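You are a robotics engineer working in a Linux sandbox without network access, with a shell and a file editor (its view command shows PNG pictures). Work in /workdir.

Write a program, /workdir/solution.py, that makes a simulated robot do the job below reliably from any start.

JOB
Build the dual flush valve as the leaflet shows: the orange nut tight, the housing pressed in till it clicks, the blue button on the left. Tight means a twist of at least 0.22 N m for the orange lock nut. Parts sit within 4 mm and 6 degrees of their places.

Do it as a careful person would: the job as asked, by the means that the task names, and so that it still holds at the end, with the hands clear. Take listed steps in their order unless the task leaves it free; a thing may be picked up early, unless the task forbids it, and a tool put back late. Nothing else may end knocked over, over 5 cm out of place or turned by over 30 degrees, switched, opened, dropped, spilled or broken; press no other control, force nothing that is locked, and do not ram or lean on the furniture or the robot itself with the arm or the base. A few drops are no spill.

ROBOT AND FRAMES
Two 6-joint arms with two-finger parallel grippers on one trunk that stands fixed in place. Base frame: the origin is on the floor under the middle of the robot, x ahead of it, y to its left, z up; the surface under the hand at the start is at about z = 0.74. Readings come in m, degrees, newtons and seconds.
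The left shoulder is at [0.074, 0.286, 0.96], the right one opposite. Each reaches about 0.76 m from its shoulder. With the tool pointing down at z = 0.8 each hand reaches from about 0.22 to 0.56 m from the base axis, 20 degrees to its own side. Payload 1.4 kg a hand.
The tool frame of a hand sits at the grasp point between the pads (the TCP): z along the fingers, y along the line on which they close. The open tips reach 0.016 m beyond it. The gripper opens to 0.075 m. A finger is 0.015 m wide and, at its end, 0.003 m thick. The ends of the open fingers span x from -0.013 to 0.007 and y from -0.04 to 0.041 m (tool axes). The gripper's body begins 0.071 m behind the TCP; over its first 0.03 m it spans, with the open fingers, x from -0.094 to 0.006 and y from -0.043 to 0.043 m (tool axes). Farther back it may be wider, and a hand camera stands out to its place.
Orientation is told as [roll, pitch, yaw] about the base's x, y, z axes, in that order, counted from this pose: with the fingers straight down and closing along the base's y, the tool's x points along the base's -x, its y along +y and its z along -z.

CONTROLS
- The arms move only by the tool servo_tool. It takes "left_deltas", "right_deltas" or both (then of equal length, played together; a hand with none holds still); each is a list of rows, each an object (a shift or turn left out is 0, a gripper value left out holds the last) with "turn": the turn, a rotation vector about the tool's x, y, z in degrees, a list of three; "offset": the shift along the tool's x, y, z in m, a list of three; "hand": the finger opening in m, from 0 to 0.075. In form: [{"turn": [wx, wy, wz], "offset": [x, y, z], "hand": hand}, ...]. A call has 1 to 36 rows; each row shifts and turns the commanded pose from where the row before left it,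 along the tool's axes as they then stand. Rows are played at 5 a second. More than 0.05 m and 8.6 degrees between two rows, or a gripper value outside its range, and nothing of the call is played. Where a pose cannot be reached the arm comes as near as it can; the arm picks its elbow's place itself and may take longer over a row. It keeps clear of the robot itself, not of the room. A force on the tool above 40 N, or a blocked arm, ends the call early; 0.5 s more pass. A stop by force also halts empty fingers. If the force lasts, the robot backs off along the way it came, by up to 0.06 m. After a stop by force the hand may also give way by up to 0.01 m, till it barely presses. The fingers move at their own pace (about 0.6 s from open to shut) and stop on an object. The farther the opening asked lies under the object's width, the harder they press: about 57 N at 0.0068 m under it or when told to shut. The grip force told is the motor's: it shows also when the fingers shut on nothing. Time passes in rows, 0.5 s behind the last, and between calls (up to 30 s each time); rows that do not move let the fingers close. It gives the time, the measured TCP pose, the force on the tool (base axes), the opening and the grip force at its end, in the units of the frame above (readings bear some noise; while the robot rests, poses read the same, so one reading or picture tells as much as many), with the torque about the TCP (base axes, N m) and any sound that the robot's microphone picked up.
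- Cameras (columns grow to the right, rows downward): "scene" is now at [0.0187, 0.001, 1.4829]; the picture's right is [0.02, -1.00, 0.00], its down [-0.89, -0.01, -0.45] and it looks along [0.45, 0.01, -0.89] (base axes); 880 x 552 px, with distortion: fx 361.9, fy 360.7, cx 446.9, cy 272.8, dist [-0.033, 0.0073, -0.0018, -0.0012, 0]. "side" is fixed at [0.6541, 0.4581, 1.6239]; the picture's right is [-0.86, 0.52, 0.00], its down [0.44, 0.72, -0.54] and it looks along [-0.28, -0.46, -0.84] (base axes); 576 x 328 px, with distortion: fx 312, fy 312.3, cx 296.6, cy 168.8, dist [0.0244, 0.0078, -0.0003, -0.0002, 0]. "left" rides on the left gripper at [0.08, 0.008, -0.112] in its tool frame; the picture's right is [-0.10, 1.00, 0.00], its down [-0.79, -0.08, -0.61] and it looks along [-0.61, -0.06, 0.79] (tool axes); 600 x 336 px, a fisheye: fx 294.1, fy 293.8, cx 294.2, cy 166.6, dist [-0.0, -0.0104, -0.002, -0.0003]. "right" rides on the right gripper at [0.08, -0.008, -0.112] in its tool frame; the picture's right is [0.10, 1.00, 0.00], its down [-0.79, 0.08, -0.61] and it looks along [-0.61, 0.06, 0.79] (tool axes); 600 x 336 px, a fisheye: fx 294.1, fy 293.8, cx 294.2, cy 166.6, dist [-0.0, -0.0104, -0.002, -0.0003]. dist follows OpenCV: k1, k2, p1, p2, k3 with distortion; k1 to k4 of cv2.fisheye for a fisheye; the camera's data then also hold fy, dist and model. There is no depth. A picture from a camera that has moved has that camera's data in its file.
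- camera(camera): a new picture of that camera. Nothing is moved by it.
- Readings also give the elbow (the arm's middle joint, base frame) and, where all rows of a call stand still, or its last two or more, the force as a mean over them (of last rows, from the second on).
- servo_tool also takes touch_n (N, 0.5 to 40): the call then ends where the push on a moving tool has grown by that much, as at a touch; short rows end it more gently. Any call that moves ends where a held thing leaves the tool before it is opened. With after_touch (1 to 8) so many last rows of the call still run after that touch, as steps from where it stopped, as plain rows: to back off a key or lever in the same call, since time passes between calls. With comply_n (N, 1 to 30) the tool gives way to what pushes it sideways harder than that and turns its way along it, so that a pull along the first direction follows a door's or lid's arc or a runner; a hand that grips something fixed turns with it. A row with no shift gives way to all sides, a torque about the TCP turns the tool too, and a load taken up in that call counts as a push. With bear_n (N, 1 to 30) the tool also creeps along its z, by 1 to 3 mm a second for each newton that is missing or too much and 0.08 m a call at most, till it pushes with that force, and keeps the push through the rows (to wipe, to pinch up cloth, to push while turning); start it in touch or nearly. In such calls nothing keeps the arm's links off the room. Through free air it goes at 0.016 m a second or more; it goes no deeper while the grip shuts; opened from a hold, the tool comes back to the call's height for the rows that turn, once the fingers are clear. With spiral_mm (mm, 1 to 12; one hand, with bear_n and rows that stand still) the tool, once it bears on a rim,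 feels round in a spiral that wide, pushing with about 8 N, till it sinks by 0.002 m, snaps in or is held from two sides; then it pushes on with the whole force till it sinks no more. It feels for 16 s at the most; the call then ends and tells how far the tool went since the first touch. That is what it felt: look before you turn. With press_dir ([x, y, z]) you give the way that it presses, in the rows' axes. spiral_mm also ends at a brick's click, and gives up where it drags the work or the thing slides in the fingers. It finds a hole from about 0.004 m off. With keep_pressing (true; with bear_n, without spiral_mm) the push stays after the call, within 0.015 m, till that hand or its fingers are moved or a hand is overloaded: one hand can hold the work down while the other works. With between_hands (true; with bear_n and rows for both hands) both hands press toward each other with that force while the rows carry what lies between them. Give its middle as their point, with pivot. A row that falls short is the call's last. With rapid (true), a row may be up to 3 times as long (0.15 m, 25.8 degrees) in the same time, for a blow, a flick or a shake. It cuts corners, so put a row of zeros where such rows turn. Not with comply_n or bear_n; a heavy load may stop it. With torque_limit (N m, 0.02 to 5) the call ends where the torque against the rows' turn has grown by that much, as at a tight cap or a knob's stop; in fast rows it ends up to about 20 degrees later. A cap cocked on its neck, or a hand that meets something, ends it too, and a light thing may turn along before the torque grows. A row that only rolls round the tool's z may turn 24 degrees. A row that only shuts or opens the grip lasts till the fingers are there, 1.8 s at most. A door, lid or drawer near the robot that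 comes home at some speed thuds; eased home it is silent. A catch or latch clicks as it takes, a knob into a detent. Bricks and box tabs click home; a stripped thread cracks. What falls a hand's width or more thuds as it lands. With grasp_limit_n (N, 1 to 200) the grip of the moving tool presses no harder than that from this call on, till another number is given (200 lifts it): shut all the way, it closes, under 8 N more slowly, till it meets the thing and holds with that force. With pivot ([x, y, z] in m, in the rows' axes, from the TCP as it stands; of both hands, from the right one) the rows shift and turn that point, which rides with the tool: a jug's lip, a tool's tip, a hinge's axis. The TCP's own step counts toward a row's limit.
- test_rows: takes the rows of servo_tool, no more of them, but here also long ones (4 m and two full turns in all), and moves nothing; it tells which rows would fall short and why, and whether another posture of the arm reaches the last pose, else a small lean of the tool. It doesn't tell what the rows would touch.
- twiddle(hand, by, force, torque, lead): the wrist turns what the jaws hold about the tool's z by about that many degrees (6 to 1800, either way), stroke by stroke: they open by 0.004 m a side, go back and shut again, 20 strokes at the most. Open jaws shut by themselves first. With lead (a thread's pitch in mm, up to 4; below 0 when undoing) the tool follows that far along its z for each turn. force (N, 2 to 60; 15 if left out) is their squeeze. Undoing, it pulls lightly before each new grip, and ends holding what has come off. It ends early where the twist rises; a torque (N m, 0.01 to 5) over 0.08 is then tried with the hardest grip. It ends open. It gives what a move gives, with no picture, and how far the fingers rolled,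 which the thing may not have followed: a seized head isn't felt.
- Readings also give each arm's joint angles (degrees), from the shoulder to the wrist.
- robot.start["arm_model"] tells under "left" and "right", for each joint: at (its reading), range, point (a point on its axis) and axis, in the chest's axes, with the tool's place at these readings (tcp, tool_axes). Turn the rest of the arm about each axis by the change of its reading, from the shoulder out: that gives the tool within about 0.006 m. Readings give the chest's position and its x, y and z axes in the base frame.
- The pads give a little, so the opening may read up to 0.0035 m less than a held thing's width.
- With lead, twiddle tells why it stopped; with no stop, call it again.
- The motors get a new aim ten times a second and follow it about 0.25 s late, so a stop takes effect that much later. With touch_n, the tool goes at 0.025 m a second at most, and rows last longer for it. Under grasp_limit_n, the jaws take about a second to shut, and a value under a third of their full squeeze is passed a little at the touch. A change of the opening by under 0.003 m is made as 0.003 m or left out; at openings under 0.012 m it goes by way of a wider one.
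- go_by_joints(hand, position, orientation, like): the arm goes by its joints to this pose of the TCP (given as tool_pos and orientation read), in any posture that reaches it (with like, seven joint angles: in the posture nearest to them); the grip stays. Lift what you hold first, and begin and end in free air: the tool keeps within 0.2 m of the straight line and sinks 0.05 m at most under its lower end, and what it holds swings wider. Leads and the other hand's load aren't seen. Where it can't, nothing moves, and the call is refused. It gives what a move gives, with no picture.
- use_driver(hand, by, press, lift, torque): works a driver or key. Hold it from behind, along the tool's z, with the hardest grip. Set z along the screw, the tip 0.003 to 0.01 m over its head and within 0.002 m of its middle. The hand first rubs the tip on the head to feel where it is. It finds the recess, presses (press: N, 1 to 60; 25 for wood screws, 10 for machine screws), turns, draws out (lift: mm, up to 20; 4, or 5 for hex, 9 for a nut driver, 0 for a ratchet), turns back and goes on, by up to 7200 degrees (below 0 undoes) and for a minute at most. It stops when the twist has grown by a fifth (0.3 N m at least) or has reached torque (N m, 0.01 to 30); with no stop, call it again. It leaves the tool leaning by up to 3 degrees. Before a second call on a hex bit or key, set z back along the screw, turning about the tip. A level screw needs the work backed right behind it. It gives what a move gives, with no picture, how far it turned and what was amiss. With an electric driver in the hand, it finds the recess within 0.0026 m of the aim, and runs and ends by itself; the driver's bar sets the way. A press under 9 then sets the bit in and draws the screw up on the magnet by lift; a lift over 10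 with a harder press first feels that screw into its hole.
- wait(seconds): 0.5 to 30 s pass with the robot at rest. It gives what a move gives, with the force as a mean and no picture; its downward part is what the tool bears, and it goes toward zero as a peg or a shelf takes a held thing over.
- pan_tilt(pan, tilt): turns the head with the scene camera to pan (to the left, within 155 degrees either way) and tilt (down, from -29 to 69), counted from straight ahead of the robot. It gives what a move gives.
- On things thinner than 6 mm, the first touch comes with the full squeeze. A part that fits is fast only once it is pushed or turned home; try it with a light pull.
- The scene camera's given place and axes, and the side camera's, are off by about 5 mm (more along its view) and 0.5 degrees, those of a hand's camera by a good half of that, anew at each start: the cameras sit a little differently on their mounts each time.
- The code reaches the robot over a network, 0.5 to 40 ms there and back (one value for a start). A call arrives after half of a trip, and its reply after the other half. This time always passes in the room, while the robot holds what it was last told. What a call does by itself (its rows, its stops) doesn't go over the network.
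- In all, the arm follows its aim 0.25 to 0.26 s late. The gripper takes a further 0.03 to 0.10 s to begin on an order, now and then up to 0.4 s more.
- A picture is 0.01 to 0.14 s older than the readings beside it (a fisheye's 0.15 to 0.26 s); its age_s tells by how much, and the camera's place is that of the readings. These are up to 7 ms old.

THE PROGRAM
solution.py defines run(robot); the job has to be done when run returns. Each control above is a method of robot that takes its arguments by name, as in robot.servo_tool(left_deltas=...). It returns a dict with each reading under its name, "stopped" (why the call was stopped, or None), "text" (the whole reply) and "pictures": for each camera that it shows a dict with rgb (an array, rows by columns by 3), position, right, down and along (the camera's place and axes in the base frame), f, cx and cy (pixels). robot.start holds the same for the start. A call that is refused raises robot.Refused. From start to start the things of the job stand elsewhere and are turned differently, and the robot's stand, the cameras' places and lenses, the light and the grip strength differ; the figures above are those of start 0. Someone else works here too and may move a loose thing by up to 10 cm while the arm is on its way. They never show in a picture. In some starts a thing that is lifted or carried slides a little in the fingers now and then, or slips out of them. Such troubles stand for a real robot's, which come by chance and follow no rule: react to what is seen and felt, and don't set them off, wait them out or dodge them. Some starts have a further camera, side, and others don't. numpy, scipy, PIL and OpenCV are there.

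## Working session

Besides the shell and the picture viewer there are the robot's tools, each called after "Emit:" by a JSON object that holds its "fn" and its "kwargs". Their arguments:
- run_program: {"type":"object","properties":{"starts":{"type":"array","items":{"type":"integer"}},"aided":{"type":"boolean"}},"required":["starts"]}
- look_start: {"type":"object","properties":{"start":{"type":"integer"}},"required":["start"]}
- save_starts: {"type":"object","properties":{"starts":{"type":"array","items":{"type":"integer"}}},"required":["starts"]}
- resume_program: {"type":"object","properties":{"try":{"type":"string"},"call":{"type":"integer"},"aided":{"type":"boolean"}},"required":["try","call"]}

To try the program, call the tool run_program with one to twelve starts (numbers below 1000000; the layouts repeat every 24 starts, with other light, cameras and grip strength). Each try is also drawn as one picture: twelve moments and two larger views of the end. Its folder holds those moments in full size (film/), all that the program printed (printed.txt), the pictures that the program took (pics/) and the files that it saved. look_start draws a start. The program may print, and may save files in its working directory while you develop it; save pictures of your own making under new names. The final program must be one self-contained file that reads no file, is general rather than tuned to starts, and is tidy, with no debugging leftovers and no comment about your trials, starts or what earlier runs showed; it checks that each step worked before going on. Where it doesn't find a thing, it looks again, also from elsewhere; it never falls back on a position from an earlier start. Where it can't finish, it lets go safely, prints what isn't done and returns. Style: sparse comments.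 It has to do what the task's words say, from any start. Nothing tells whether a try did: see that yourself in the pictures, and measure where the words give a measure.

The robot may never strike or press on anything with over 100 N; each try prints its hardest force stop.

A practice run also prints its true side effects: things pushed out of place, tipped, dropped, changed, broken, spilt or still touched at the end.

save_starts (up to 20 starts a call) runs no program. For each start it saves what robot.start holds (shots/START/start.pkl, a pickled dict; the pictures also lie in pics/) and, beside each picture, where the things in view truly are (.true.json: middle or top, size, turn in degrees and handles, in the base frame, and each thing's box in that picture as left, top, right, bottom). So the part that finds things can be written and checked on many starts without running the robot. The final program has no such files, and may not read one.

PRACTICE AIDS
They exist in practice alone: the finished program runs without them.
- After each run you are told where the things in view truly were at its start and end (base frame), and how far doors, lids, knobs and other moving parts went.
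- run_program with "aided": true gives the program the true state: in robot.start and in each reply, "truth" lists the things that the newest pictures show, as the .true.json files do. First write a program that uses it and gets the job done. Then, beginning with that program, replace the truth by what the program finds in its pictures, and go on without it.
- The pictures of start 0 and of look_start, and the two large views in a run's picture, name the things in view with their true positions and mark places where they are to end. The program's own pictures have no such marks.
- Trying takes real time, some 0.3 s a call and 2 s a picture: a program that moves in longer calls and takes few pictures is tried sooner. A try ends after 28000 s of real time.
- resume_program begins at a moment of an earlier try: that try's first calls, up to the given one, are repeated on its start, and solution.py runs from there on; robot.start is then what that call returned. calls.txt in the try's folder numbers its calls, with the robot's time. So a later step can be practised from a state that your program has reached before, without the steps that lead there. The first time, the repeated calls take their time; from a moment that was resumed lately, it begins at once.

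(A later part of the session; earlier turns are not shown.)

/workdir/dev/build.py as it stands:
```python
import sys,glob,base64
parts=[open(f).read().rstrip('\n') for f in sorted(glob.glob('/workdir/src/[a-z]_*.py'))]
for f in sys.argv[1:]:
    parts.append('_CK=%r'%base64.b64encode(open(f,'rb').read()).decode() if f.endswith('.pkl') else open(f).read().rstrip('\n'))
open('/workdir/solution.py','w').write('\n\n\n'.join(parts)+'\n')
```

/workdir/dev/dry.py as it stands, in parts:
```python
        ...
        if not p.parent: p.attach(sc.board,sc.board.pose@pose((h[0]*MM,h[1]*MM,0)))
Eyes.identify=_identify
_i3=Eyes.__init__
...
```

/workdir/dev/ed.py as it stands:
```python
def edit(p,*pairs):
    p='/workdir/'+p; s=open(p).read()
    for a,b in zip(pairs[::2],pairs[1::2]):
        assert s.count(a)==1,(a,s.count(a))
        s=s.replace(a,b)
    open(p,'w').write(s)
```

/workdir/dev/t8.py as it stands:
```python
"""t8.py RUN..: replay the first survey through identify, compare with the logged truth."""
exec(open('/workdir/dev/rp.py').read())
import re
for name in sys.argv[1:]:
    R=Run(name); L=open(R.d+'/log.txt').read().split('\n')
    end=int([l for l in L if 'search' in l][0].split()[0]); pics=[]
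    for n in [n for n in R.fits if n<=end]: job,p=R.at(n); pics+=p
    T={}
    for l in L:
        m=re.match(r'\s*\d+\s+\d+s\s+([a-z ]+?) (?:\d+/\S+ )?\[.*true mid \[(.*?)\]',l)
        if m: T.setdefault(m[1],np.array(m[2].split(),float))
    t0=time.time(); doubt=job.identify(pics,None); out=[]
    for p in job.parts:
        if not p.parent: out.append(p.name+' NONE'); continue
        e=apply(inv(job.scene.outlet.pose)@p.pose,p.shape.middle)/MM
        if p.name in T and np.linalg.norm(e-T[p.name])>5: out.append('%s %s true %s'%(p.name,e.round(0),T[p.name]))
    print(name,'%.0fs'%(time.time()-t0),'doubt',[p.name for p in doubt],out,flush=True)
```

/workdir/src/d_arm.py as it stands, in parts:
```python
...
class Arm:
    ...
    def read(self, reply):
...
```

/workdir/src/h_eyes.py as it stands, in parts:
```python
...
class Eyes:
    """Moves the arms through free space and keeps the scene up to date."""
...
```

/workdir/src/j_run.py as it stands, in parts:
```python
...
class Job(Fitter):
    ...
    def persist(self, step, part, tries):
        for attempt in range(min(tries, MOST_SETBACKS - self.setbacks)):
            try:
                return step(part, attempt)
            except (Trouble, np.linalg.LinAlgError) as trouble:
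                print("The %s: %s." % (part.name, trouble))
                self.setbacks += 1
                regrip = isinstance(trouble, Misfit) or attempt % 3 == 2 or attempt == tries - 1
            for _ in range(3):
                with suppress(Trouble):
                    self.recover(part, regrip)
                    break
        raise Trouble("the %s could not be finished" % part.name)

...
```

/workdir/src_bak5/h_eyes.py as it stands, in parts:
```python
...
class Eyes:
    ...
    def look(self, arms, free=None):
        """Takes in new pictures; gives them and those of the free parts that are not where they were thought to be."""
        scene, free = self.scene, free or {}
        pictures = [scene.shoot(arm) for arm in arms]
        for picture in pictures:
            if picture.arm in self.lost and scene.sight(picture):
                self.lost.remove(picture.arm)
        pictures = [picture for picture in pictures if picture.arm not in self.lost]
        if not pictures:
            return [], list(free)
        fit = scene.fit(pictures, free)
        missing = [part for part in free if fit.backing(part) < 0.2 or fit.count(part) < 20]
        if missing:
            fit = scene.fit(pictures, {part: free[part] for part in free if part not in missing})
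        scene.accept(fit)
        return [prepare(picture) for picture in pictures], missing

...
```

```bash
cd /workdir
python dev/build.py dev/debug.py; (for s in "0 3 13 17" "5 7 23 20"; do python dev/dry.py $s 2>&1 | tail -16 | cut -c1-150 | grep -v "nut is" & done; wait)
```

```text
t.parent or tries == 1 and part in doubtful for part in parts):
       ~~~^^^^^^^^^^^^^^^^^^^^^^^^^^^^^^^^^^^^^^^^^^^^^^^^^^^^^^^^^^^^^^^^^^^^^^
  File "/workdir/src/h_eyes.py", line 206, in <genexpr>
    if any(not part.parent or tries == 1 and part in doubtful for part in parts):
                                             ^^^^^^^^^^^^^^^^
TypeError: argument of type 'NoneType' is not iterable

13 calls 20 1s
t.parent or tries == 1 and part in doubtful for part in parts):
       ~~~^^^^^^^^^^^^^^^^^^^^^^^^^^^^^^^^^^^^^^^^^^^^^^^^^^^^^^^^^^^^^^^^^^^^^^
  File "/workdir/src/h_eyes.py", line 206, in <genexpr>
    if any(not part.parent or tries == 1 and part in doubtful for part in parts):
                                             ^^^^^^^^^^^^^^^^
TypeError: argument of type 'NoneType' is not iterable

17 calls 20 1s
t.parent or tries == 1 and part in doubtful for part in parts):
       ~~~^^^^^^^^^^^^^^^^^^^^^^^^^^^^^^^^^^^^^^^^^^^^^^^^^^^^^^^^^^^^^^^^^^^^^^
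  File "/workdir/src/h_eyes.py", line 206, in <genexpr>
    if any(not part.parent or tries == 1 and part in doubtful for part in parts):
                                             ^^^^^^^^^^^^^^^^
TypeError: argument of type 'NoneType' is not iterable

23 calls 20 1s
t.parent or tries == 1 and part in doubtful for part in parts):
       ~~~^^^^^^^^^^^^^^^^^^^^^^^^^^^^^^^^^^^^^^^^^^^^^^^^^^^^^^^^^^^^^^^^^^^^^^
  File "/workdir/src/h_eyes.py", line 206, in <genexpr>
    if any(not part.parent or tries == 1 and part in doubtful for part in parts):
                                             ^^^^^^^^^^^^^^^^
TypeError: argument of type 'NoneType' is not iterable

20 calls 20 1s
```

```bash
cd /workdir; python - <<'EOF'
exec(open('/workdir/dev/ed.py').read())
edit('dev/dry.py','''Eyes.identify=_identify''','''    return []
Eyes.identify=_identify''')
edit('src/j_run.py','except (Trouble, np.linalg.LinAlgError) as trouble:','except (Trouble, ValueError) as trouble:')
EOF
python dev/build.py dev/debug.py; (for s in "0 3 13 17" "5 7 23 20"; do python dev/dry.py $s 2>&1 | tail -16 | cut -c1-150 | grep -v "nut is" & done; wait)
```

```text
The valve is built.
0 calls 562 37s
The valve is built.
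3 calls 522 37s
The valve is built.
13 calls 529 41s
The valve is built.
17 calls 523 36s
The bridge: it cannot be set in as it is held.
The valve is built.
5 calls 523 43s
The bridge: it cannot be set in as it is held.
The valve is built.
7 calls 536 41s
The valve is built.
23 calls 522 45s
The valve is built.
20 calls 565 35s
```

Emit:
{"fn": "run_program", "kwargs": {"starts": [120,99,100,101,103,107,109,113,114,116,102,104], "aided": true}}

```text
start 120: the program ran to its end; ended at 2356 s after 1364 calls; force stops 0; side effects: none; picture: runs/026_start120/film.png
truly, at the start (base frame, m): red valve seal middle [0.522, 0.217, 0.756], turned -24.0 degrees; overflow tube middle [0.288, -0.088, 0.789], turned -33.0 degrees; green valve float middle [0.549, 0.305, 0.756], turned -117.0 degrees; blue valve float middle [0.285, 0.018, 0.764], turned -11.0 degrees; float cage middle [0.465, 0.117, 0.79], turned 109.0 degrees; bridge leg middle [0.475, -0.26, 0.817], turned -90.0 degrees; bridge leg middle [0.475, -0.32, 0.817], turned -90.0 degrees; valve bridge middle [0.315, -0.318, 0.754], turned 38.0 degrees; blue push button middle [0.504, -0.145, 0.773], turned -117.0 degrees; green push button middle [0.554, -0.257, 0.764], turned 40.0 degrees; orange lock nut middle [0.395, 0.221, 0.758], turned 107.0 degrees; button housing middle [0.336, -0.212, 0.761], turned 22.0 degrees; flush valve outlet middle [0.41, -0.02, 0.784], turned -90.0 degrees; black work board middle [0.39, -0.02, 0.757], turned -90.0 degrees; valve leaflet middle [0.71, -0.051, 0.873], turned -97.0 degrees
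truly, at the end (base frame, m): red valve seal middle [0.409, -0.02, 0.787], turned -49.0 degrees; overflow tube middle [0.409, -0.019, 0.835], turned -24.0 degrees; green valve float middle [0.409, -0.019, 0.811], turned -167.0 degrees; blue valve float middle [0.409, -0.019, 0.836], turned -35.0 degrees; float cage middle [0.409, -0.02, 0.826], turned 95.0 degrees; bridge leg middle [0.409, 0.026, 0.836], turned -45.0 degrees; bridge leg middle [0.409, -0.064, 0.836], turned -31.0 degrees; valve bridge middle [0.409, -0.02, 0.895], turned 90.0 degrees; blue push button middle [0.409, -0.006, 0.903], turned 180.0 degrees; green push button middle [0.408, -0.033, 0.903], turned 91.0 degrees; orange lock nut middle [0.409, -0.019, 0.782], turned 65.0 degrees; button housing middle [0.409, -0.02, 0.905], turned 90.0 degrees; flush valve outlet middle [0.409, -0.019, 0.784], turned -90.0 degrees; black work board middle [0.39, -0.02, 0.757], turned -90.0 degrees
The nut is tight: 0.51 N m beyond the idle twist.
The valve is built.

start 99: the program ran to its end; ended at 2570 s after 1474 calls; force stops 0; side effects: none; picture: runs/026_start99/film.png
truly, at the start (base frame, m): red valve seal middle [0.264, 0.146, 0.756], turned -44.0 degrees; overflow tube middle [0.519, -0.165, 0.789], turned 166.0 degrees; green valve float middle [0.226, 0.298, 0.755], turned 117.0 degrees; blue valve float middle [0.379, 0.113, 0.764], turned 129.0 degrees; float cage middle [0.326, 0.348, 0.79], turned -113.0 degrees; bridge leg middle [0.475, -0.26, 0.817], turned -90.0 degrees; bridge leg middle [0.475, -0.32, 0.817], turned -90.0 degrees; valve bridge middle [0.307, -0.302, 0.754], turned -164.0 degrees; blue push button middle [0.522, -0.099, 0.773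], turned 140.0 degrees; green push button middle [0.413, -0.196, 0.773], turned 119.0 degrees; orange lock nut middle [0.382, 0.2, 0.758], turned -140.0 degrees; button housing middle [0.265, -0.125, 0.761], turned 50.0 degrees; flush valve outlet middle [0.41, -0.02, 0.784], turned -90.0 degrees; black work board middle [0.39, -0.02, 0.757], turned -90.0 degrees
truly, at the end (base frame, m): red valve seal middle [0.41, -0.019, 0.787], turned -73.0 degrees; overflow tube middle [0.41, -0.02, 0.835], turned -165.0 degrees; green valve float middle [0.41, -0.019, 0.811], turned -163.0 degrees; blue valve float middle [0.41, -0.019, 0.836], turned 116.0 degrees; float cage middle [0.41, -0.02, 0.826], turned -172.0 degrees; bridge leg middle [0.41, 0.025, 0.836], turned -45.0 degrees; bridge leg middle [0.41, -0.065, 0.836], turned -60.0 degrees; valve bridge middle [0.411, -0.02, 0.895], turned -90.0 degrees; blue push button middle [0.41, -0.005, 0.903], turned 90.0 degrees; green push button middle [0.41, -0.034, 0.903], turned -179.0 degrees; orange lock nut middle [0.41, -0.02, 0.782], turned -170.0 degrees; button housing middle [0.411, -0.02, 0.905], turned 90.0 degrees; flush valve outlet middle [0.41, -0.02, 0.784], turned -90.0 degrees; black work board middle [0.39, -0.02, 0.757], turned -90.0 degrees
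The nut is tight: 0.51 N m beyond the idle twist.
The button housing: it does not go in.
The valve is built.

start 100: the program ran to its end; ended at 2167 s after 1072 calls; force stops 0; side effects: none; picture: runs/026_start100/film.png
truly, at the start (base frame, m): red valve seal middle [0.378, -0.078, 0.756], turned -54.0 degrees; overflow tube middle [0.409, 0.145, 0.789], turned 104.0 degrees; green valve float middle [0.612, 0.227, 0.759], turned 170.0 degrees; blue valve float middle [0.476, 0.044, 0.764], turned -78.0 degrees; float cage middle [0.41, 0.263, 0.79], turned 2.0 degrees; bridge leg middle [0.575, -0.31, 0.817], turned -90.0 degrees; bridge leg middle [0.575, -0.37, 0.817], turned -90.0 degrees; valve bridge middle [0.482, -0.417, 0.754], turned -147.0 degrees; blue push button middle [0.462, -0.189, 0.773], turned 73.0 degrees; green push button middle [0.618, -0.256, 0.773], turned 11.0 degrees; orange lock nut middle [0.535, 0.226, 0.758], turned 77.0 degrees; button housing middle [0.361, -0.306, 0.761], turned 64.0 degrees; black work board middle [0.49, -0.07, 0.757], turned -90.0 degrees; flush valve outlet middle [0.51, -0.07, 0.784], turned -90.0 degrees
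truly, at the end (base frame, m): red valve seal middle [0.511, -0.07, 0.787], turned -40.0 degrees; overflow tube middle [0.51, -0.07, 0.835], turned 90.0 degrees; green valve float middle [0.509, -0.07, 0.811], turned 126.0 degrees; blue valve float middle [0.509, -0.07, 0.836], turned -90.0 degrees; float cage middle [0.51, -0.07, 0.826], turned -37.0 degrees; bridge leg middle [0.51, -0.025, 0.836], turned -90.0 degrees; bridge leg middle [0.51, -0.115, 0.836], turned -60.0 degrees; valve bridge middle [0.51, -0.07, 0.895], turned -90.0 degrees; blue push button middle [0.51, -0.056, 0.903], turned 90.0 degrees; green push button middle [0.51, -0.084, 0.903], turned 90.0 degrees; orange lock nut middle [0.51, -0.07, 0.782], turned 31.0 degrees; button housing middle [0.51, -0.07, 0.905], turned 90.0 degrees; black work board middle [0.49, -0.07, 0.757], turned -90.0 degrees; flush valve outlet middle [0.51, -0.07, 0.784], turned -90.0 degrees
The red seal: it is not where it was.
The nut is tight: 0.59 N m beyond the idle twist.
The valve is built.

start 101: the program ran to its end; ended at 3141 s after 1912 calls; force stops 0; side effects: none; picture: runs/026_start101/film.png
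truly, at the start (base frame, m): red valve seal middle [0.584, 0.286, 0.756], turned 20.0 degrees; overflow tube middle [0.3, 0.218, 0.789], turned 177.0 degrees; green valve float middle [0.318, 0.349, 0.759], turned 29.0 degrees; blue valve float middle [0.389, 0.451, 0.764], turned 173.0 degrees; float cage middle [0.566, 0.115, 0.79], turned -116.0 degrees; bridge leg middle [0.525, -0.11, 0.817], turned -90.0 degrees; bridge leg middle [0.525, -0.17, 0.817], turned -90.0 degrees; valve bridge middle [0.582, -0.215, 0.754], turned -77.0 degrees; blue push button middle [0.488, 0.003, 0.773], turned 159.0 degrees; green push button middle [0.506, -0.06, 0.773], turned 88.0 degrees; orange lock nut middle [0.395, 0.273, 0.758], turned -2.0 degrees; button housing middle [0.276, -0.097, 0.752], turned -96.0 degrees; flush valve outlet middle [0.46, 0.13, 0.784], turned -90.0 degrees; black work board middle [0.44, 0.13, 0.757], turned -90.0 degrees
truly, at the end (base frame, m): red valve seal middle [0.461, 0.13, 0.787], turned 5.0 degrees; overflow tube middle [0.46, 0.13, 0.835], turned 177.0 degrees; green valve float middle [0.46, 0.131, 0.811], turned -2.0 degrees; blue valve float middle [0.46, 0.131, 0.836], turned 129.0 degrees; float cage middle [0.46, 0.131, 0.826], turned -108.0 degrees; bridge leg middle [0.46, 0.175, 0.836], turned -43.0 degrees; bridge leg middle [0.46, 0.085, 0.836], turned -59.0 degrees; valve bridge middle [0.459, 0.13, 0.895], turned 90.0 degrees; blue push button middle [0.459, 0.144, 0.903], turned 180.0 degrees; green push button middle [0.46, 0.116, 0.903], turned 0.0 degrees; orange lock nut middle [0.46, 0.13, 0.782], turned -47.0 degrees; button housing middle [0.459, 0.13, 0.905], turned -90.0 degrees; flush valve outlet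 middle [0.46, 0.13, 0.784], turned -90.0 degrees; black work board middle [0.44, 0.13, 0.757], turned -90.0 degrees
The orange nut: it is not where it was.
The nut is tight: 0.55 N m beyond the idle twist.
The bridge: it cannot be set in as it is held.
The button housing: it does not go in.
The valve is built.

start 103: the program ran to its end; ended at 1993 s after 1057 calls; force stops 0; side effects: none; picture: runs/026_start103/film.png
truly, at the start (base frame, m): red valve seal middle [0.461, 0.44, 0.756], turned 55.0 degrees; overflow tube middle [0.379, 0.109, 0.789], turned 137.0 degrees; green valve float middle [0.466, 0.254, 0.759], turned 168.0 degrees; blue valve float middle [0.398, 0.469, 0.764], turned 50.0 degrees; float cage middle [0.572, 0.433, 0.79], turned -102.0 degrees; bridge leg middle [0.575, -0.11, 0.817], turned -90.0 degrees; bridge leg middle [0.575, -0.17, 0.817], turned -90.0 degrees; valve bridge middle [0.565, -0.268, 0.753], turned 117.0 degrees; blue push button middle [0.621, 0.024, 0.773], turned -113.0 degrees; green push button middle [0.489, -0.018, 0.773], turned 141.0 degrees; orange lock nut middle [0.389, 0.357, 0.758], turned -83.0 degrees; button housing middle [0.363, -0.116, 0.761], turned -22.0 degrees; flush valve outlet middle [0.51, 0.13, 0.784], turned -90.0 degrees; black work board middle [0.49, 0.13, 0.757], turned -90.0 degrees
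truly, at the end (base frame, m): red valve seal middle [0.51, 0.13, 0.787], turned 18.0 degrees; overflow tube middle [0.51, 0.13, 0.835], turned 155.0 degrees; green valve float middle [0.51, 0.131, 0.811], turned 154.0 degrees; blue valve float middle [0.51, 0.13, 0.836], turned 8.0 degrees; float cage middle [0.51, 0.13, 0.826], turned -140.0 degrees; bridge leg middle [0.511, 0.175, 0.836], turned -77.0 degrees; bridge leg middle [0.51, 0.085, 0.836], turned -59.0 degrees; valve bridge middle [0.511, 0.129, 0.895], turned -90.0 degrees; blue push button middle [0.511, 0.143, 0.903], turned 180.0 degrees; green push button middle [0.511, 0.115, 0.903], turned 179.0 degrees; orange lock nut middle [0.51, 0.13, 0.782], turned -113.0 degrees; button housing middle [0.511, 0.129, 0.905], turned -90.0 degrees; flush valve outlet middle [0.51, 0.13, 0.784], turned -90.0 degrees; black work board middle [0.49, 0.13, 0.757], turned -90.0 degrees
The nut is tight: 0.64 N m beyond the idle twist.
The valve is built.

start 107: the program ran to its end; ended at 2603 s after 1448 calls; force stops 0; side effects: none; picture: runs/026_start107/film.png
truly, at the start (base frame, m): red valve seal middle [0.288, -0.012, 0.756], turned 167.0 degrees; overflow tube middle [0.555, 0.377, 0.78], turned -13.0 degrees; green valve float middle [0.247, 0.058, 0.759], turned -166.0 degrees; blue valve float middle [0.421, 0.234, 0.764], turned -64.0 degrees; float cage middle [0.292, 0.418, 0.79], turned 180.0 degrees; bridge leg middle [0.475, -0.16, 0.817], turned -90.0 degrees; bridge leg middle [0.475, -0.22, 0.817], turned -90.0 degrees; valve bridge middle [0.321, -0.208, 0.754], turned 18.0 degrees; blue push button middle [0.537, 0.012, 0.773], turned 167.0 degrees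; green push button middle [0.424, -0.095, 0.773], turned 22.0 degrees; orange lock nut middle [0.426, 0.428, 0.758], turned -67.0 degrees; button housing middle [0.341, -0.103, 0.761], turned -4.0 degrees; flush valve outlet middle [0.41, 0.08, 0.784], turned -90.0 degrees; black work board middle [0.39, 0.08, 0.757], turned -90.0 degrees; valve leaflet middle [0.688, 0.024, 0.873], turned -91.0 degrees
truly, at the end (base frame, m): red valve seal middle [0.41, 0.08, 0.787], turned -164.0 degrees; overflow tube middle [0.41, 0.08, 0.835], turned -65.0 degrees; green valve float middle [0.409, 0.08, 0.811], turned -118.0 degrees; blue valve float middle [0.409, 0.08, 0.836], turned -74.0 degrees; float cage middle [0.409, 0.08, 0.826], turned 117.0 degrees; bridge leg middle [0.411, 0.036, 0.836], turned -41.0 degrees; bridge leg middle [0.408, 0.126, 0.836], turned -29.0 degrees; valve bridge middle [0.41, 0.08, 0.895], turned 92.0 degrees; blue push button middle [0.41, 0.095, 0.903], turned -178.0 degrees; green push button middle [0.41, 0.067, 0.903], turned 92.0 degrees; orange lock nut middle [0.409, 0.081, 0.782], turned -119.0 degrees; button housing middle [0.41, 0.08, 0.905], turned -88.0 degrees; flush valve outlet middle [0.409, 0.081, 0.784], turned -88.0 degrees; black work board middle [0.391, 0.08, 0.757], turned -90.0 degrees
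The nut is tight: 0.47 N m beyond the idle twist.
The bridge: it cannot be set in as it is held.
The button housing: it does not go in.
The valve is built.

start 109: the program ran to its end; ended at 2689 s after 1258 calls; force stops 0; side effects: none; picture: runs/026_start109/film.png
truly, at the start (base frame, m): red valve seal middle [0.31, 0.117, 0.756], turned 79.0 degrees; overflow tube middle [0.244, 0.327, 0.789], turned -145.0 degrees; green valve float middle [0.394, 0.405, 0.759], turned -93.0 degrees; blue valve float middle [0.429, 0.224, 0.764], turned 49.0 degrees; float cage middle [0.267, 0.198, 0.79], turned -40.0 degrees; bridge leg middle [0.475, -0.21, 0.817], turned -90.0 degrees; bridge leg middle [0.475, -0.27, 0.817], turned -90.0 degrees; valve bridge middle [0.358, -0.177, 0.754], turned -54.0 degrees; blue push button middle [0.407, -0.078, 0.773], turned -114.0 degrees; green push button middle [0.471, -0.175, 0.773], turned -36.0 degrees; orange lock nut middle [0.46, 0.425, 0.758], turned -13.0 degrees; button housing middle [0.223, -0.163, 0.754], turned -104.0 degrees; flush valve outlet middle [0.41, 0.03, 0.784], turned -90.0 degrees; black work board middle [0.39, 0.03, 0.757], turned -90.0 degrees; valve leaflet middle [0.672, 0.071, 0.873], turned -85.0 degrees
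truly, at the end (base frame, m): red valve seal middle [0.41, 0.03, 0.787], turned 65.0 degrees; overflow tube middle [0.41, 0.03, 0.835], turned 128.0 degrees; green valve float middle [0.411, 0.03, 0.811], turned -156.0 degrees; blue valve float middle [0.41, 0.03, 0.836], turned 20.0 degrees; float cage middle [0.411, 0.03, 0.826], turned -48.0 degrees; bridge leg middle [0.411, 0.075, 0.836], turned -31.0 degrees; bridge leg middle [0.411, -0.015, 0.836], turned -31.0 degrees; valve bridge middle [0.411, 0.03, 0.895], turned -90.0 degrees; blue push button middle [0.411, 0.044, 0.903], turned 180.0 degrees; green push button middle [0.411, 0.015, 0.903], turned 2.0 degrees; orange lock nut middle [0.41, 0.03, 0.782], turned -85.0 degrees; button housing middle [0.411, 0.03, 0.905], turned -90.0 degrees; flush valve outlet middle [0.41, 0.03, 0.784], turned -90.0 degrees; black work board middle [0.39, 0.03, 0.757], turned -90.0 degrees
The orange nut: the left arm was held up: no room.
The orange nut: it is not where it was.
The nut is tight: 0.47 N m beyond the idle twist.
The button housing: it cannot be set in as it is held.
The valve is built.

start 113: the program ran to its end; ended at 2052 s after 954 calls; force stops 0; side effects: none; picture: runs/026_start113/film.png
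truly, at the start (base frame, m): red valve seal middle [0.407, -0.153, 0.756], turned 3.0 degrees; overflow tube middle [0.475, 0.372, 0.752], turned 168.0 degrees; green valve float middle [0.467, 0.08, 0.759], turned 55.0 degrees; blue valve float middle [0.404, 0.284, 0.764], turned 57.0 degrees; float cage middle [0.317, 0.09, 0.786], turned 122.0 degrees; bridge leg middle [0.575, -0.31, 0.817], turned -90.0 degrees; bridge leg middle [0.575, -0.37, 0.817], turned -90.0 degrees; valve bridge middle [0.366, -0.019, 0.754], turned 108.0 degrees; blue push button middle [0.544, -0.173, 0.773], turned -160.0 degrees; green push button middle [0.633, -0.311, 0.773], turned -164.0 degrees; orange lock nut middle [0.482, 0.254, 0.758], turned -104.0 degrees; button housing middle [0.355, -0.272, 0.761], turned 12.0 degrees; flush valve outlet middle [0.51, -0.07, 0.784], turned -90.0 degrees; black work board middle [0.49, -0.07, 0.757], turned -90.0 degrees
truly, at the end (base frame, m): red valve seal middle [0.51, -0.07, 0.787], turned -4.0 degrees; overflow tube middle [0.511, -0.069, 0.835], turned -169.0 degrees; green valve float middle [0.511, -0.07, 0.811], turned 47.0 degrees; blue valve float middle [0.511, -0.069, 0.836], turned 32.0 degrees; float cage middle [0.511, -0.069, 0.826], turned 93.0 degrees; bridge leg middle [0.511, -0.024, 0.836], turned -94.0 degrees; bridge leg middle [0.511, -0.114, 0.836], turned -75.0 degrees; valve bridge middle [0.51, -0.069, 0.895], turned 90.0 degrees; blue push button middle [0.51, -0.055, 0.903], turned -180.0 degrees; green push button middle [0.51, -0.083, 0.903], turned -90.0 degrees; orange lock nut middle [0.511, -0.069, 0.782], turned -165.0 degrees; button housing middle [0.51, -0.069, 0.905], turned 90.0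 degrees; black work board middle [0.49, -0.07, 0.757], turned -90.0 degrees; flush valve outlet middle [0.511, -0.069, 0.784], turned -90.0 degrees
The overflow tube: it cannot be set in as it is held.
The nut is tight: 0.54 N m beyond the idle twist.
The valve is built.

start 114: the program ran to its end; ended at 2362 s after 1342 calls; force stops 0; side effects: none; picture: runs/026_start114/film.png
truly, at the start (base frame, m): red valve seal middle [0.476, 0.452, 0.756], turned -112.0 degrees; overflow tube middle [0.382, 0.293, 0.789], turned -56.0 degrees; green valve float middle [0.363, 0.121, 0.759], turned -154.0 degrees; blue valve float middle [0.349, 0.201, 0.764], turned 35.0 degrees; float cage middle [0.334, 0.395, 0.79], turned 26.0 degrees; bridge leg middle [0.525, -0.11, 0.817], turned -90.0 degrees; bridge leg middle [0.525, -0.17, 0.817], turned -90.0 degrees; valve bridge middle [0.537, -0.266, 0.753], turned 9.0 degrees; blue push button middle [0.525, -0.008, 0.773], turned 48.0 degrees; green push button middle [0.378, -0.025, 0.773], turned 57.0 degrees; orange lock nut middle [0.375, 0.483, 0.758], turned -7.0 degrees; button housing middle [0.31, -0.096, 0.761], turned 162.0 degrees; flush valve outlet middle [0.46, 0.13, 0.784], turned -90.0 degrees; black work board middle [0.44, 0.13, 0.757], turned -90.0 degrees; valve leaflet middle [0.743, 0.095, 0.873], turned -94.0 degrees
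truly, at the end (base frame, m): red valve seal middle [0.46, 0.13, 0.787], turned -150.0 degrees; overflow tube middle [0.46, 0.13, 0.835], turned -83.0 degrees; green valve float middle [0.46, 0.131, 0.811], turned -155.0 degrees; blue valve float middle [0.46, 0.13, 0.836], turned 25.0 degrees; float cage middle [0.46, 0.13, 0.826], turned -32.0 degrees; bridge leg middle [0.459, 0.175, 0.836], turned -60.0 degrees; bridge leg middle [0.46, 0.085, 0.836], turned -60.0 degrees; valve bridge middle [0.46, 0.13, 0.895], turned 90.0 degrees; blue push button middle [0.46, 0.144, 0.903], turned 90.0 degrees; green push button middle [0.46, 0.117, 0.903], turned 0.0 degrees; orange lock nut middle [0.46, 0.13, 0.782], turned -79.0 degrees; button housing middle [0.46, 0.13, 0.905], turned -90.0 degrees; flush valve outlet middle [0.46, 0.13, 0.784], turned -90.0 degrees; black work board middle [0.44, 0.13, 0.757], turned -90.0 degrees
The nut is tight: 0.43 N m beyond the idle twist.
The valve is built.

start 116: the program ran to its end; ended at 2263 s after 1245 calls; force stops 0; side effects: none; picture: runs/026_start116/film.png
truly, at the start (base frame, m): red valve seal middle [0.633, 0.147, 0.756], turned 66.0 degrees; overflow tube middle [0.532, -0.185, 0.789], turned -55.0 degrees; green valve float middle [0.416, 0.043, 0.759], turned -29.0 degrees; blue valve float middle [0.324, 0.147, 0.76], turned 87.0 degrees; float cage middle [0.521, 0.134, 0.79], turned -104.0 degrees; bridge leg middle [0.575, -0.31, 0.817], turned -90.0 degrees; bridge leg middle [0.575, -0.37, 0.817], turned -90.0 degrees; valve bridge middle [0.395, -0.145, 0.754], turned -71.0 degrees; blue push button middle [0.575, -0.185, 0.773], turned -90.0 degrees; green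 push button middle [0.53, -0.348, 0.773], turned -22.0 degrees; orange lock nut middle [0.515, 0.257, 0.758], turned -2.0 degrees; button housing middle [0.355, -0.335, 0.761], turned 81.0 degrees
truly, at the end (base frame, m): red valve seal middle [0.51, -0.07, 0.787], turned 42.0 degrees; overflow tube middle [0.51, -0.071, 0.835], turned -42.0 degrees; green valve float middle [0.509, -0.07, 0.811], turned -43.0 degrees; blue valve float middle [0.509, -0.07, 0.836], turned 66.0 degrees; float cage middle [0.509, -0.07, 0.826], turned -129.0 degrees; bridge leg middle [0.51, -0.025, 0.836], turned -91.0 degrees; bridge leg middle [0.51, -0.115, 0.836], turned -60.0 degrees; valve bridge middle [0.51, -0.07, 0.895], turned -89.0 degrees; blue push button middle [0.51, -0.055, 0.903], turned -90.0 degrees; green push button middle [0.51, -0.084, 0.903], turned 92.0 degrees; orange lock nut middle [0.51, -0.07, 0.782], turned -59.0 degrees; button housing middle [0.51, -0.07, 0.905], turned 90.0 degrees; black work board middle [0.49, -0.07, 0.757], turned -90.0 degrees; flush valve outlet middle [0.51, -0.07, 0.784], turned -90.0 degrees
The nut is tight: 0.46 N m beyond the idle twist.
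The valve is built.

start 102: the program ran to its end; ended at 2168 s after 988 calls; force stops 0; side effects: none; picture: runs/026_start102/film.png
truly, at the start (base frame, m): red valve seal middle [0.579, 0.105, 0.756], turned 174.0 degrees; overflow tube middle [0.499, 0.155, 0.789], turned 180.0 degrees; green valve float middle [0.442, 0.085, 0.759], turned 151.0 degrees; blue valve float middle [0.3, -0.016, 0.764], turned 172.0 degrees; float cage middle [0.293, 0.175, 0.79], turned -57.0 degrees; bridge leg middle [0.525, -0.31, 0.817], turned -90.0 degrees; bridge leg middle [0.525, -0.37, 0.817], turned -90.0 degrees; valve bridge middle [0.339, -0.346, 0.754], turned 80.0 degrees; blue push button middle [0.568, -0.09, 0.773], turned -83.0 degrees; green push button middle [0.563, -0.25, 0.773], turned -10.0 degrees; orange lock nut middle [0.482, 0.278, 0.758], turned -47.0 degrees; button housing middle [0.346, -0.225, 0.761], turned -149.0 degrees; flush valve outlet middle [0.46, -0.07, 0.784], turned -90.0 degrees; black work board middle [0.44, -0.07, 0.757], turned -90.0 degrees
truly, at the end (base frame, m): red valve seal middle [0.46, -0.07, 0.787], turned 142.0 degrees; overflow tube middle [0.46, -0.07, 0.835], turned 158.0 degrees; green valve float middle [0.46, -0.07, 0.811], turned 140.0 degrees; blue valve float middle [0.46, -0.069, 0.836], turned 158.0 degrees; float cage middle [0.46, -0.07, 0.826], turned -94.0 degrees; bridge leg middle [0.461, -0.025, 0.836], turned -31.0 degrees; bridge leg middle [0.461, -0.115, 0.836], turned -75.0 degrees; valve bridge middle [0.461, -0.071, 0.895], turned 90.0 degrees; blue push button middle [0.461, -0.056, 0.903], turned 0.0 degrees; green push button middle [0.461, -0.084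, 0.903], turned 89.0 degrees; orange lock nut middle [0.461, -0.07, 0.782], turned -99.0 degrees; button housing middle [0.461, -0.071, 0.905], turned -90.0 degrees; flush valve outlet middle [0.461, -0.07, 0.784], turned -90.0 degrees; black work board middle [0.44, -0.07, 0.757], turned -90.0 degrees
The nut is tight: 0.43 N m beyond the idle twist.
The button housing: it is not where it was.
The valve is built.

start 104: the program ran to its end; ended at 2094 s after 1054 calls; force stops 0; side effects: none; picture: runs/026_start104/film.png
truly, at the start (base frame, m): red valve seal middle [0.517, 0.353, 0.756], turned 171.0 degrees; overflow tube middle [0.309, 0.312, 0.789], turned 115.0 degrees; green valve float middle [0.398, 0.242, 0.759], turned 92.0 degrees; blue valve float middle [0.267, 0.153, 0.764], turned 74.0 degrees; float cage middle [0.241, 0.351, 0.79], turned 151.0 degrees; bridge leg middle [0.475, -0.16, 0.817], turned -90.0 degrees; bridge leg middle [0.475, -0.22, 0.817], turned -90.0 degrees; valve bridge middle [0.338, -0.184, 0.754], turned -71.0 degrees; blue push button middle [0.533, 0.058, 0.773], turned 120.0 degrees; green push button middle [0.494, -0.018, 0.773], turned 47.0 degrees; orange lock nut middle [0.379, 0.383, 0.758], turned -106.0 degrees; button housing middle [0.283, -0.054, 0.761], turned -27.0 degrees; flush valve outlet middle [0.41, 0.08, 0.784], turned -90.0 degrees; black work board middle [0.39, 0.08, 0.757], turned -90.0 degrees; valve leaflet middle [0.68, 0.069, 0.873], turned -91.0 degrees
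truly, at the end (base frame, m): red valve seal middle [0.411, 0.08, 0.787], turned 148.0 degrees; overflow tube middle [0.41, 0.08, 0.835], turned 79.0 degrees; green valve float middle [0.41, 0.079, 0.811], turned 80.0 degrees; blue valve float middle [0.411, 0.079, 0.836], turned 44.0 degrees; float cage middle [0.41, 0.079, 0.826], turned 152.0 degrees; bridge leg middle [0.411, 0.125, 0.836], turned -30.0 degrees; bridge leg middle [0.41, 0.035, 0.836], turned -31.0 degrees; valve bridge middle [0.411, 0.079, 0.895], turned -90.0 degrees; blue push button middle [0.411, 0.093, 0.903], turned -180.0 degrees; green push button middle [0.41, 0.065, 0.903], turned 90.0 degrees; orange lock nut middle [0.41, 0.08, 0.782], turned -176.0 degrees; button housing middle [0.411, 0.079, 0.905], turned 90.0 degrees; flush valve outlet middle [0.41, 0.08, 0.784], turned -90.0 degrees; black work board middle [0.39, 0.08, 0.757], turned -90.0 degrees
The nut is tight: 0.52 N m beyond the idle twist.
The valve is built.
```

```bash
cd /workdir
cp -r src src_bak_026; python dev/build.py; cp solution.py solution_026.py
grep -h "REPLY\|RESET" runs/026*/log.txt | grep -v "snap" | cut -c1-230; for d in runs/026_start*; do echo -n "${d#runs/} "; awk '/ PLUNGE /{k=$4; if($4=="button")k="hous"; if($5=="button")k=substr($4,1,1)"B"; if($5=="with")k="top"; if($5=="leg")k="leg"; if($5=="float")k="fl"; if(!(k in c))o[++n]=k; c[k]++} / RELEASE (blue|green) button/{r++} /SURVEY/{s++} /END real/{e=$5" "$7} END{for(i=1;i<=n;i++)printf "%s:%d ",o[i],c[o[i]]; print "rel",r,"surveys",s,e}' $d/log.txt; done
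```

```text
 422  859s REPLY None left hand out of reach, approached as far as the arm can: row 1 (row 1: the arm can't take that pose from this posture; short by 0.0 m and 3.0 degrees)
 423  859s RESET left
026_start100 red:1 overflow:1 fl:2 cage:1 orange:1 leg:2 bridge:1 hous:4 bB:1 gB:1 rel 2 surveys 2 4442s 286
026_start101 red:1 overflow:1 fl:2 cage:1 orange:1 leg:2 bridge:1 hous:18 bB:1 gB:1 rel 2 surveys 2 5826s 291
026_start102 red:1 overflow:1 fl:2 cage:1 orange:1 leg:2 bridge:1 hous:1 bB:1 gB:1 rel 2 surveys 3 3955s 233
026_start103 red:1 overflow:1 fl:2 cage:1 orange:1 leg:2 bridge:1 hous:4 bB:1 gB:1 rel 2 surveys 1 3912s 199
026_start104 red:1 overflow:1 fl:2 cage:1 orange:1 leg:2 bridge:1 hous:7 bB:1 gB:1 rel 2 surveys 1 4591s 280
026_start107 red:1 overflow:1 fl:2 cage:1 orange:1 leg:3 bridge:1 hous:10 bB:1 gB:1 rel 2 surveys 1 5418s 297
026_start109 red:1 overflow:1 fl:2 cage:1 orange:1 leg:2 bridge:1 hous:5 bB:1 gB:1 rel 2 surveys 5 5410s 856
026_start113 red:1 overflow:1 fl:2 cage:1 orange:1 leg:2 bridge:1 hous:1 bB:1 gB:1 rel 2 surveys 2 3976s 315
026_start114 red:1 overflow:1 fl:2 cage:1 orange:1 leg:2 bridge:2 hous:6 bB:1 gB:1 rel 2 surveys 1 4704s 267
026_start116 red:1 overflow:1 fl:2 cage:1 orange:1 leg:2 bridge:1 hous:7 bB:1 gB:1 rel 2 surveys 1 4556s 254
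026_start120 red:1 overflow:1 fl:2 cage:1 orange:1 leg:2 bridge:1 hous:9 bB:1 gB:1 rel 2 surveys 1 4657s 225
026_start99 red:1 overflow:1 fl:2 cage:1 orange:1 leg:2 bridge:1 hous:11 bB:1 gB:1 rel 2 surveys 1 5073s 276
```

View /workdir/runs/026_start107/film.png

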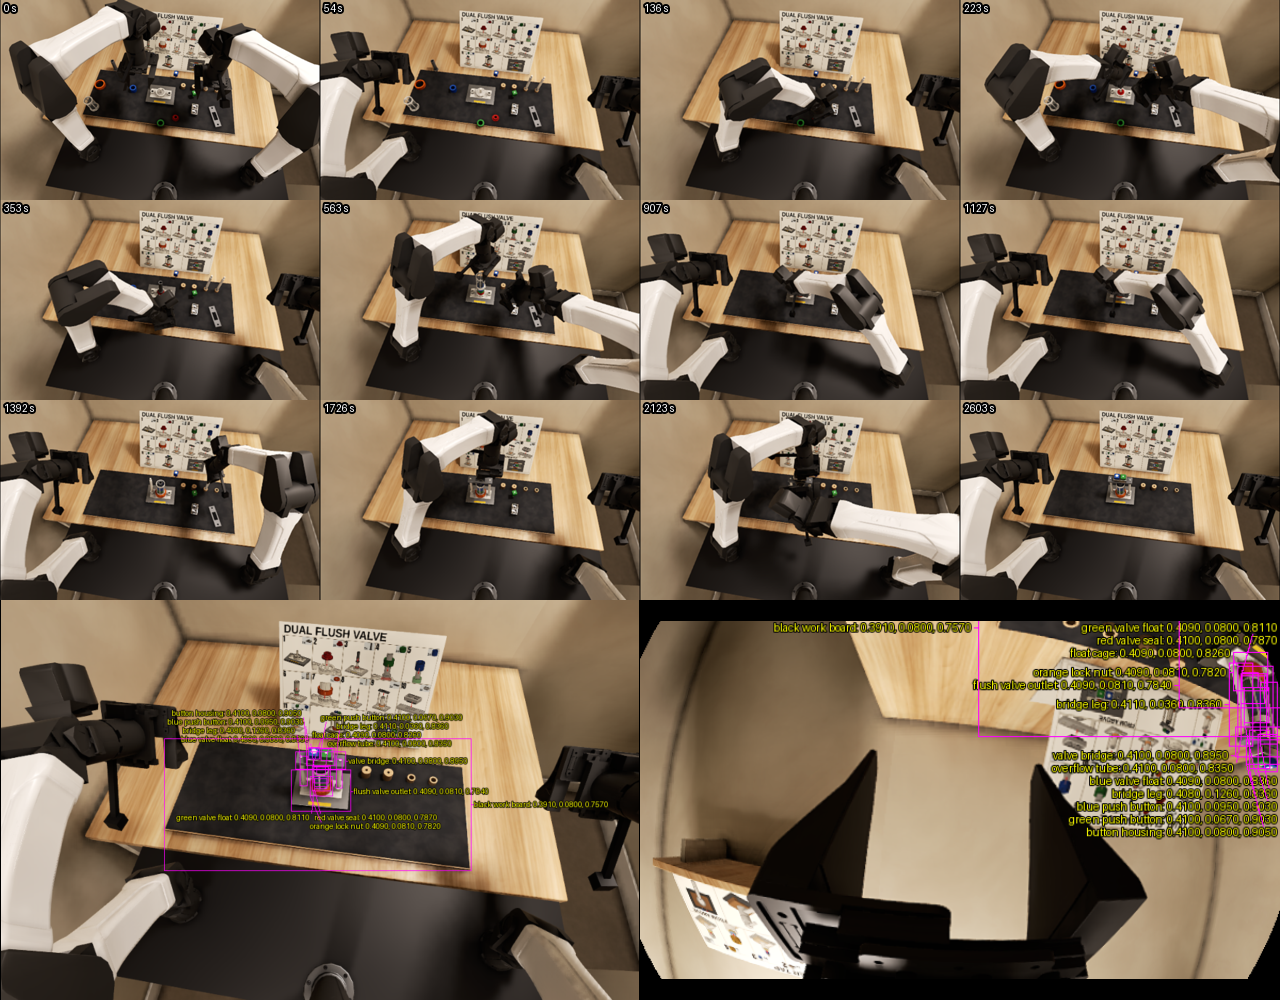

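```bash
cd /workdir; ls; cmp solution.py solution_026.py && echo same; wc solution.py; grep -n "truth\|open(\|import " solution.py | head -30
```

```text
dev
pics
runs
shots
solution.py
solution_026.py
src
src_bak3
src_bak5
src_bak_024
src_bak_026
start0
tools_truth.py
view
same
  2314  14539 114225 solution.py
2:from contextlib import suppress
3:from functools import lru_cache
4:from itertools import chain, islice, product
6:import cv2
7:import numpy as np
8:from numpy.linalg import inv
9:from scipy import ndimage
10:from scipy.linalg import block_diag
11:from scipy.spatial.distance import cdist
12:from scipy.spatial.transform import Rotation
```

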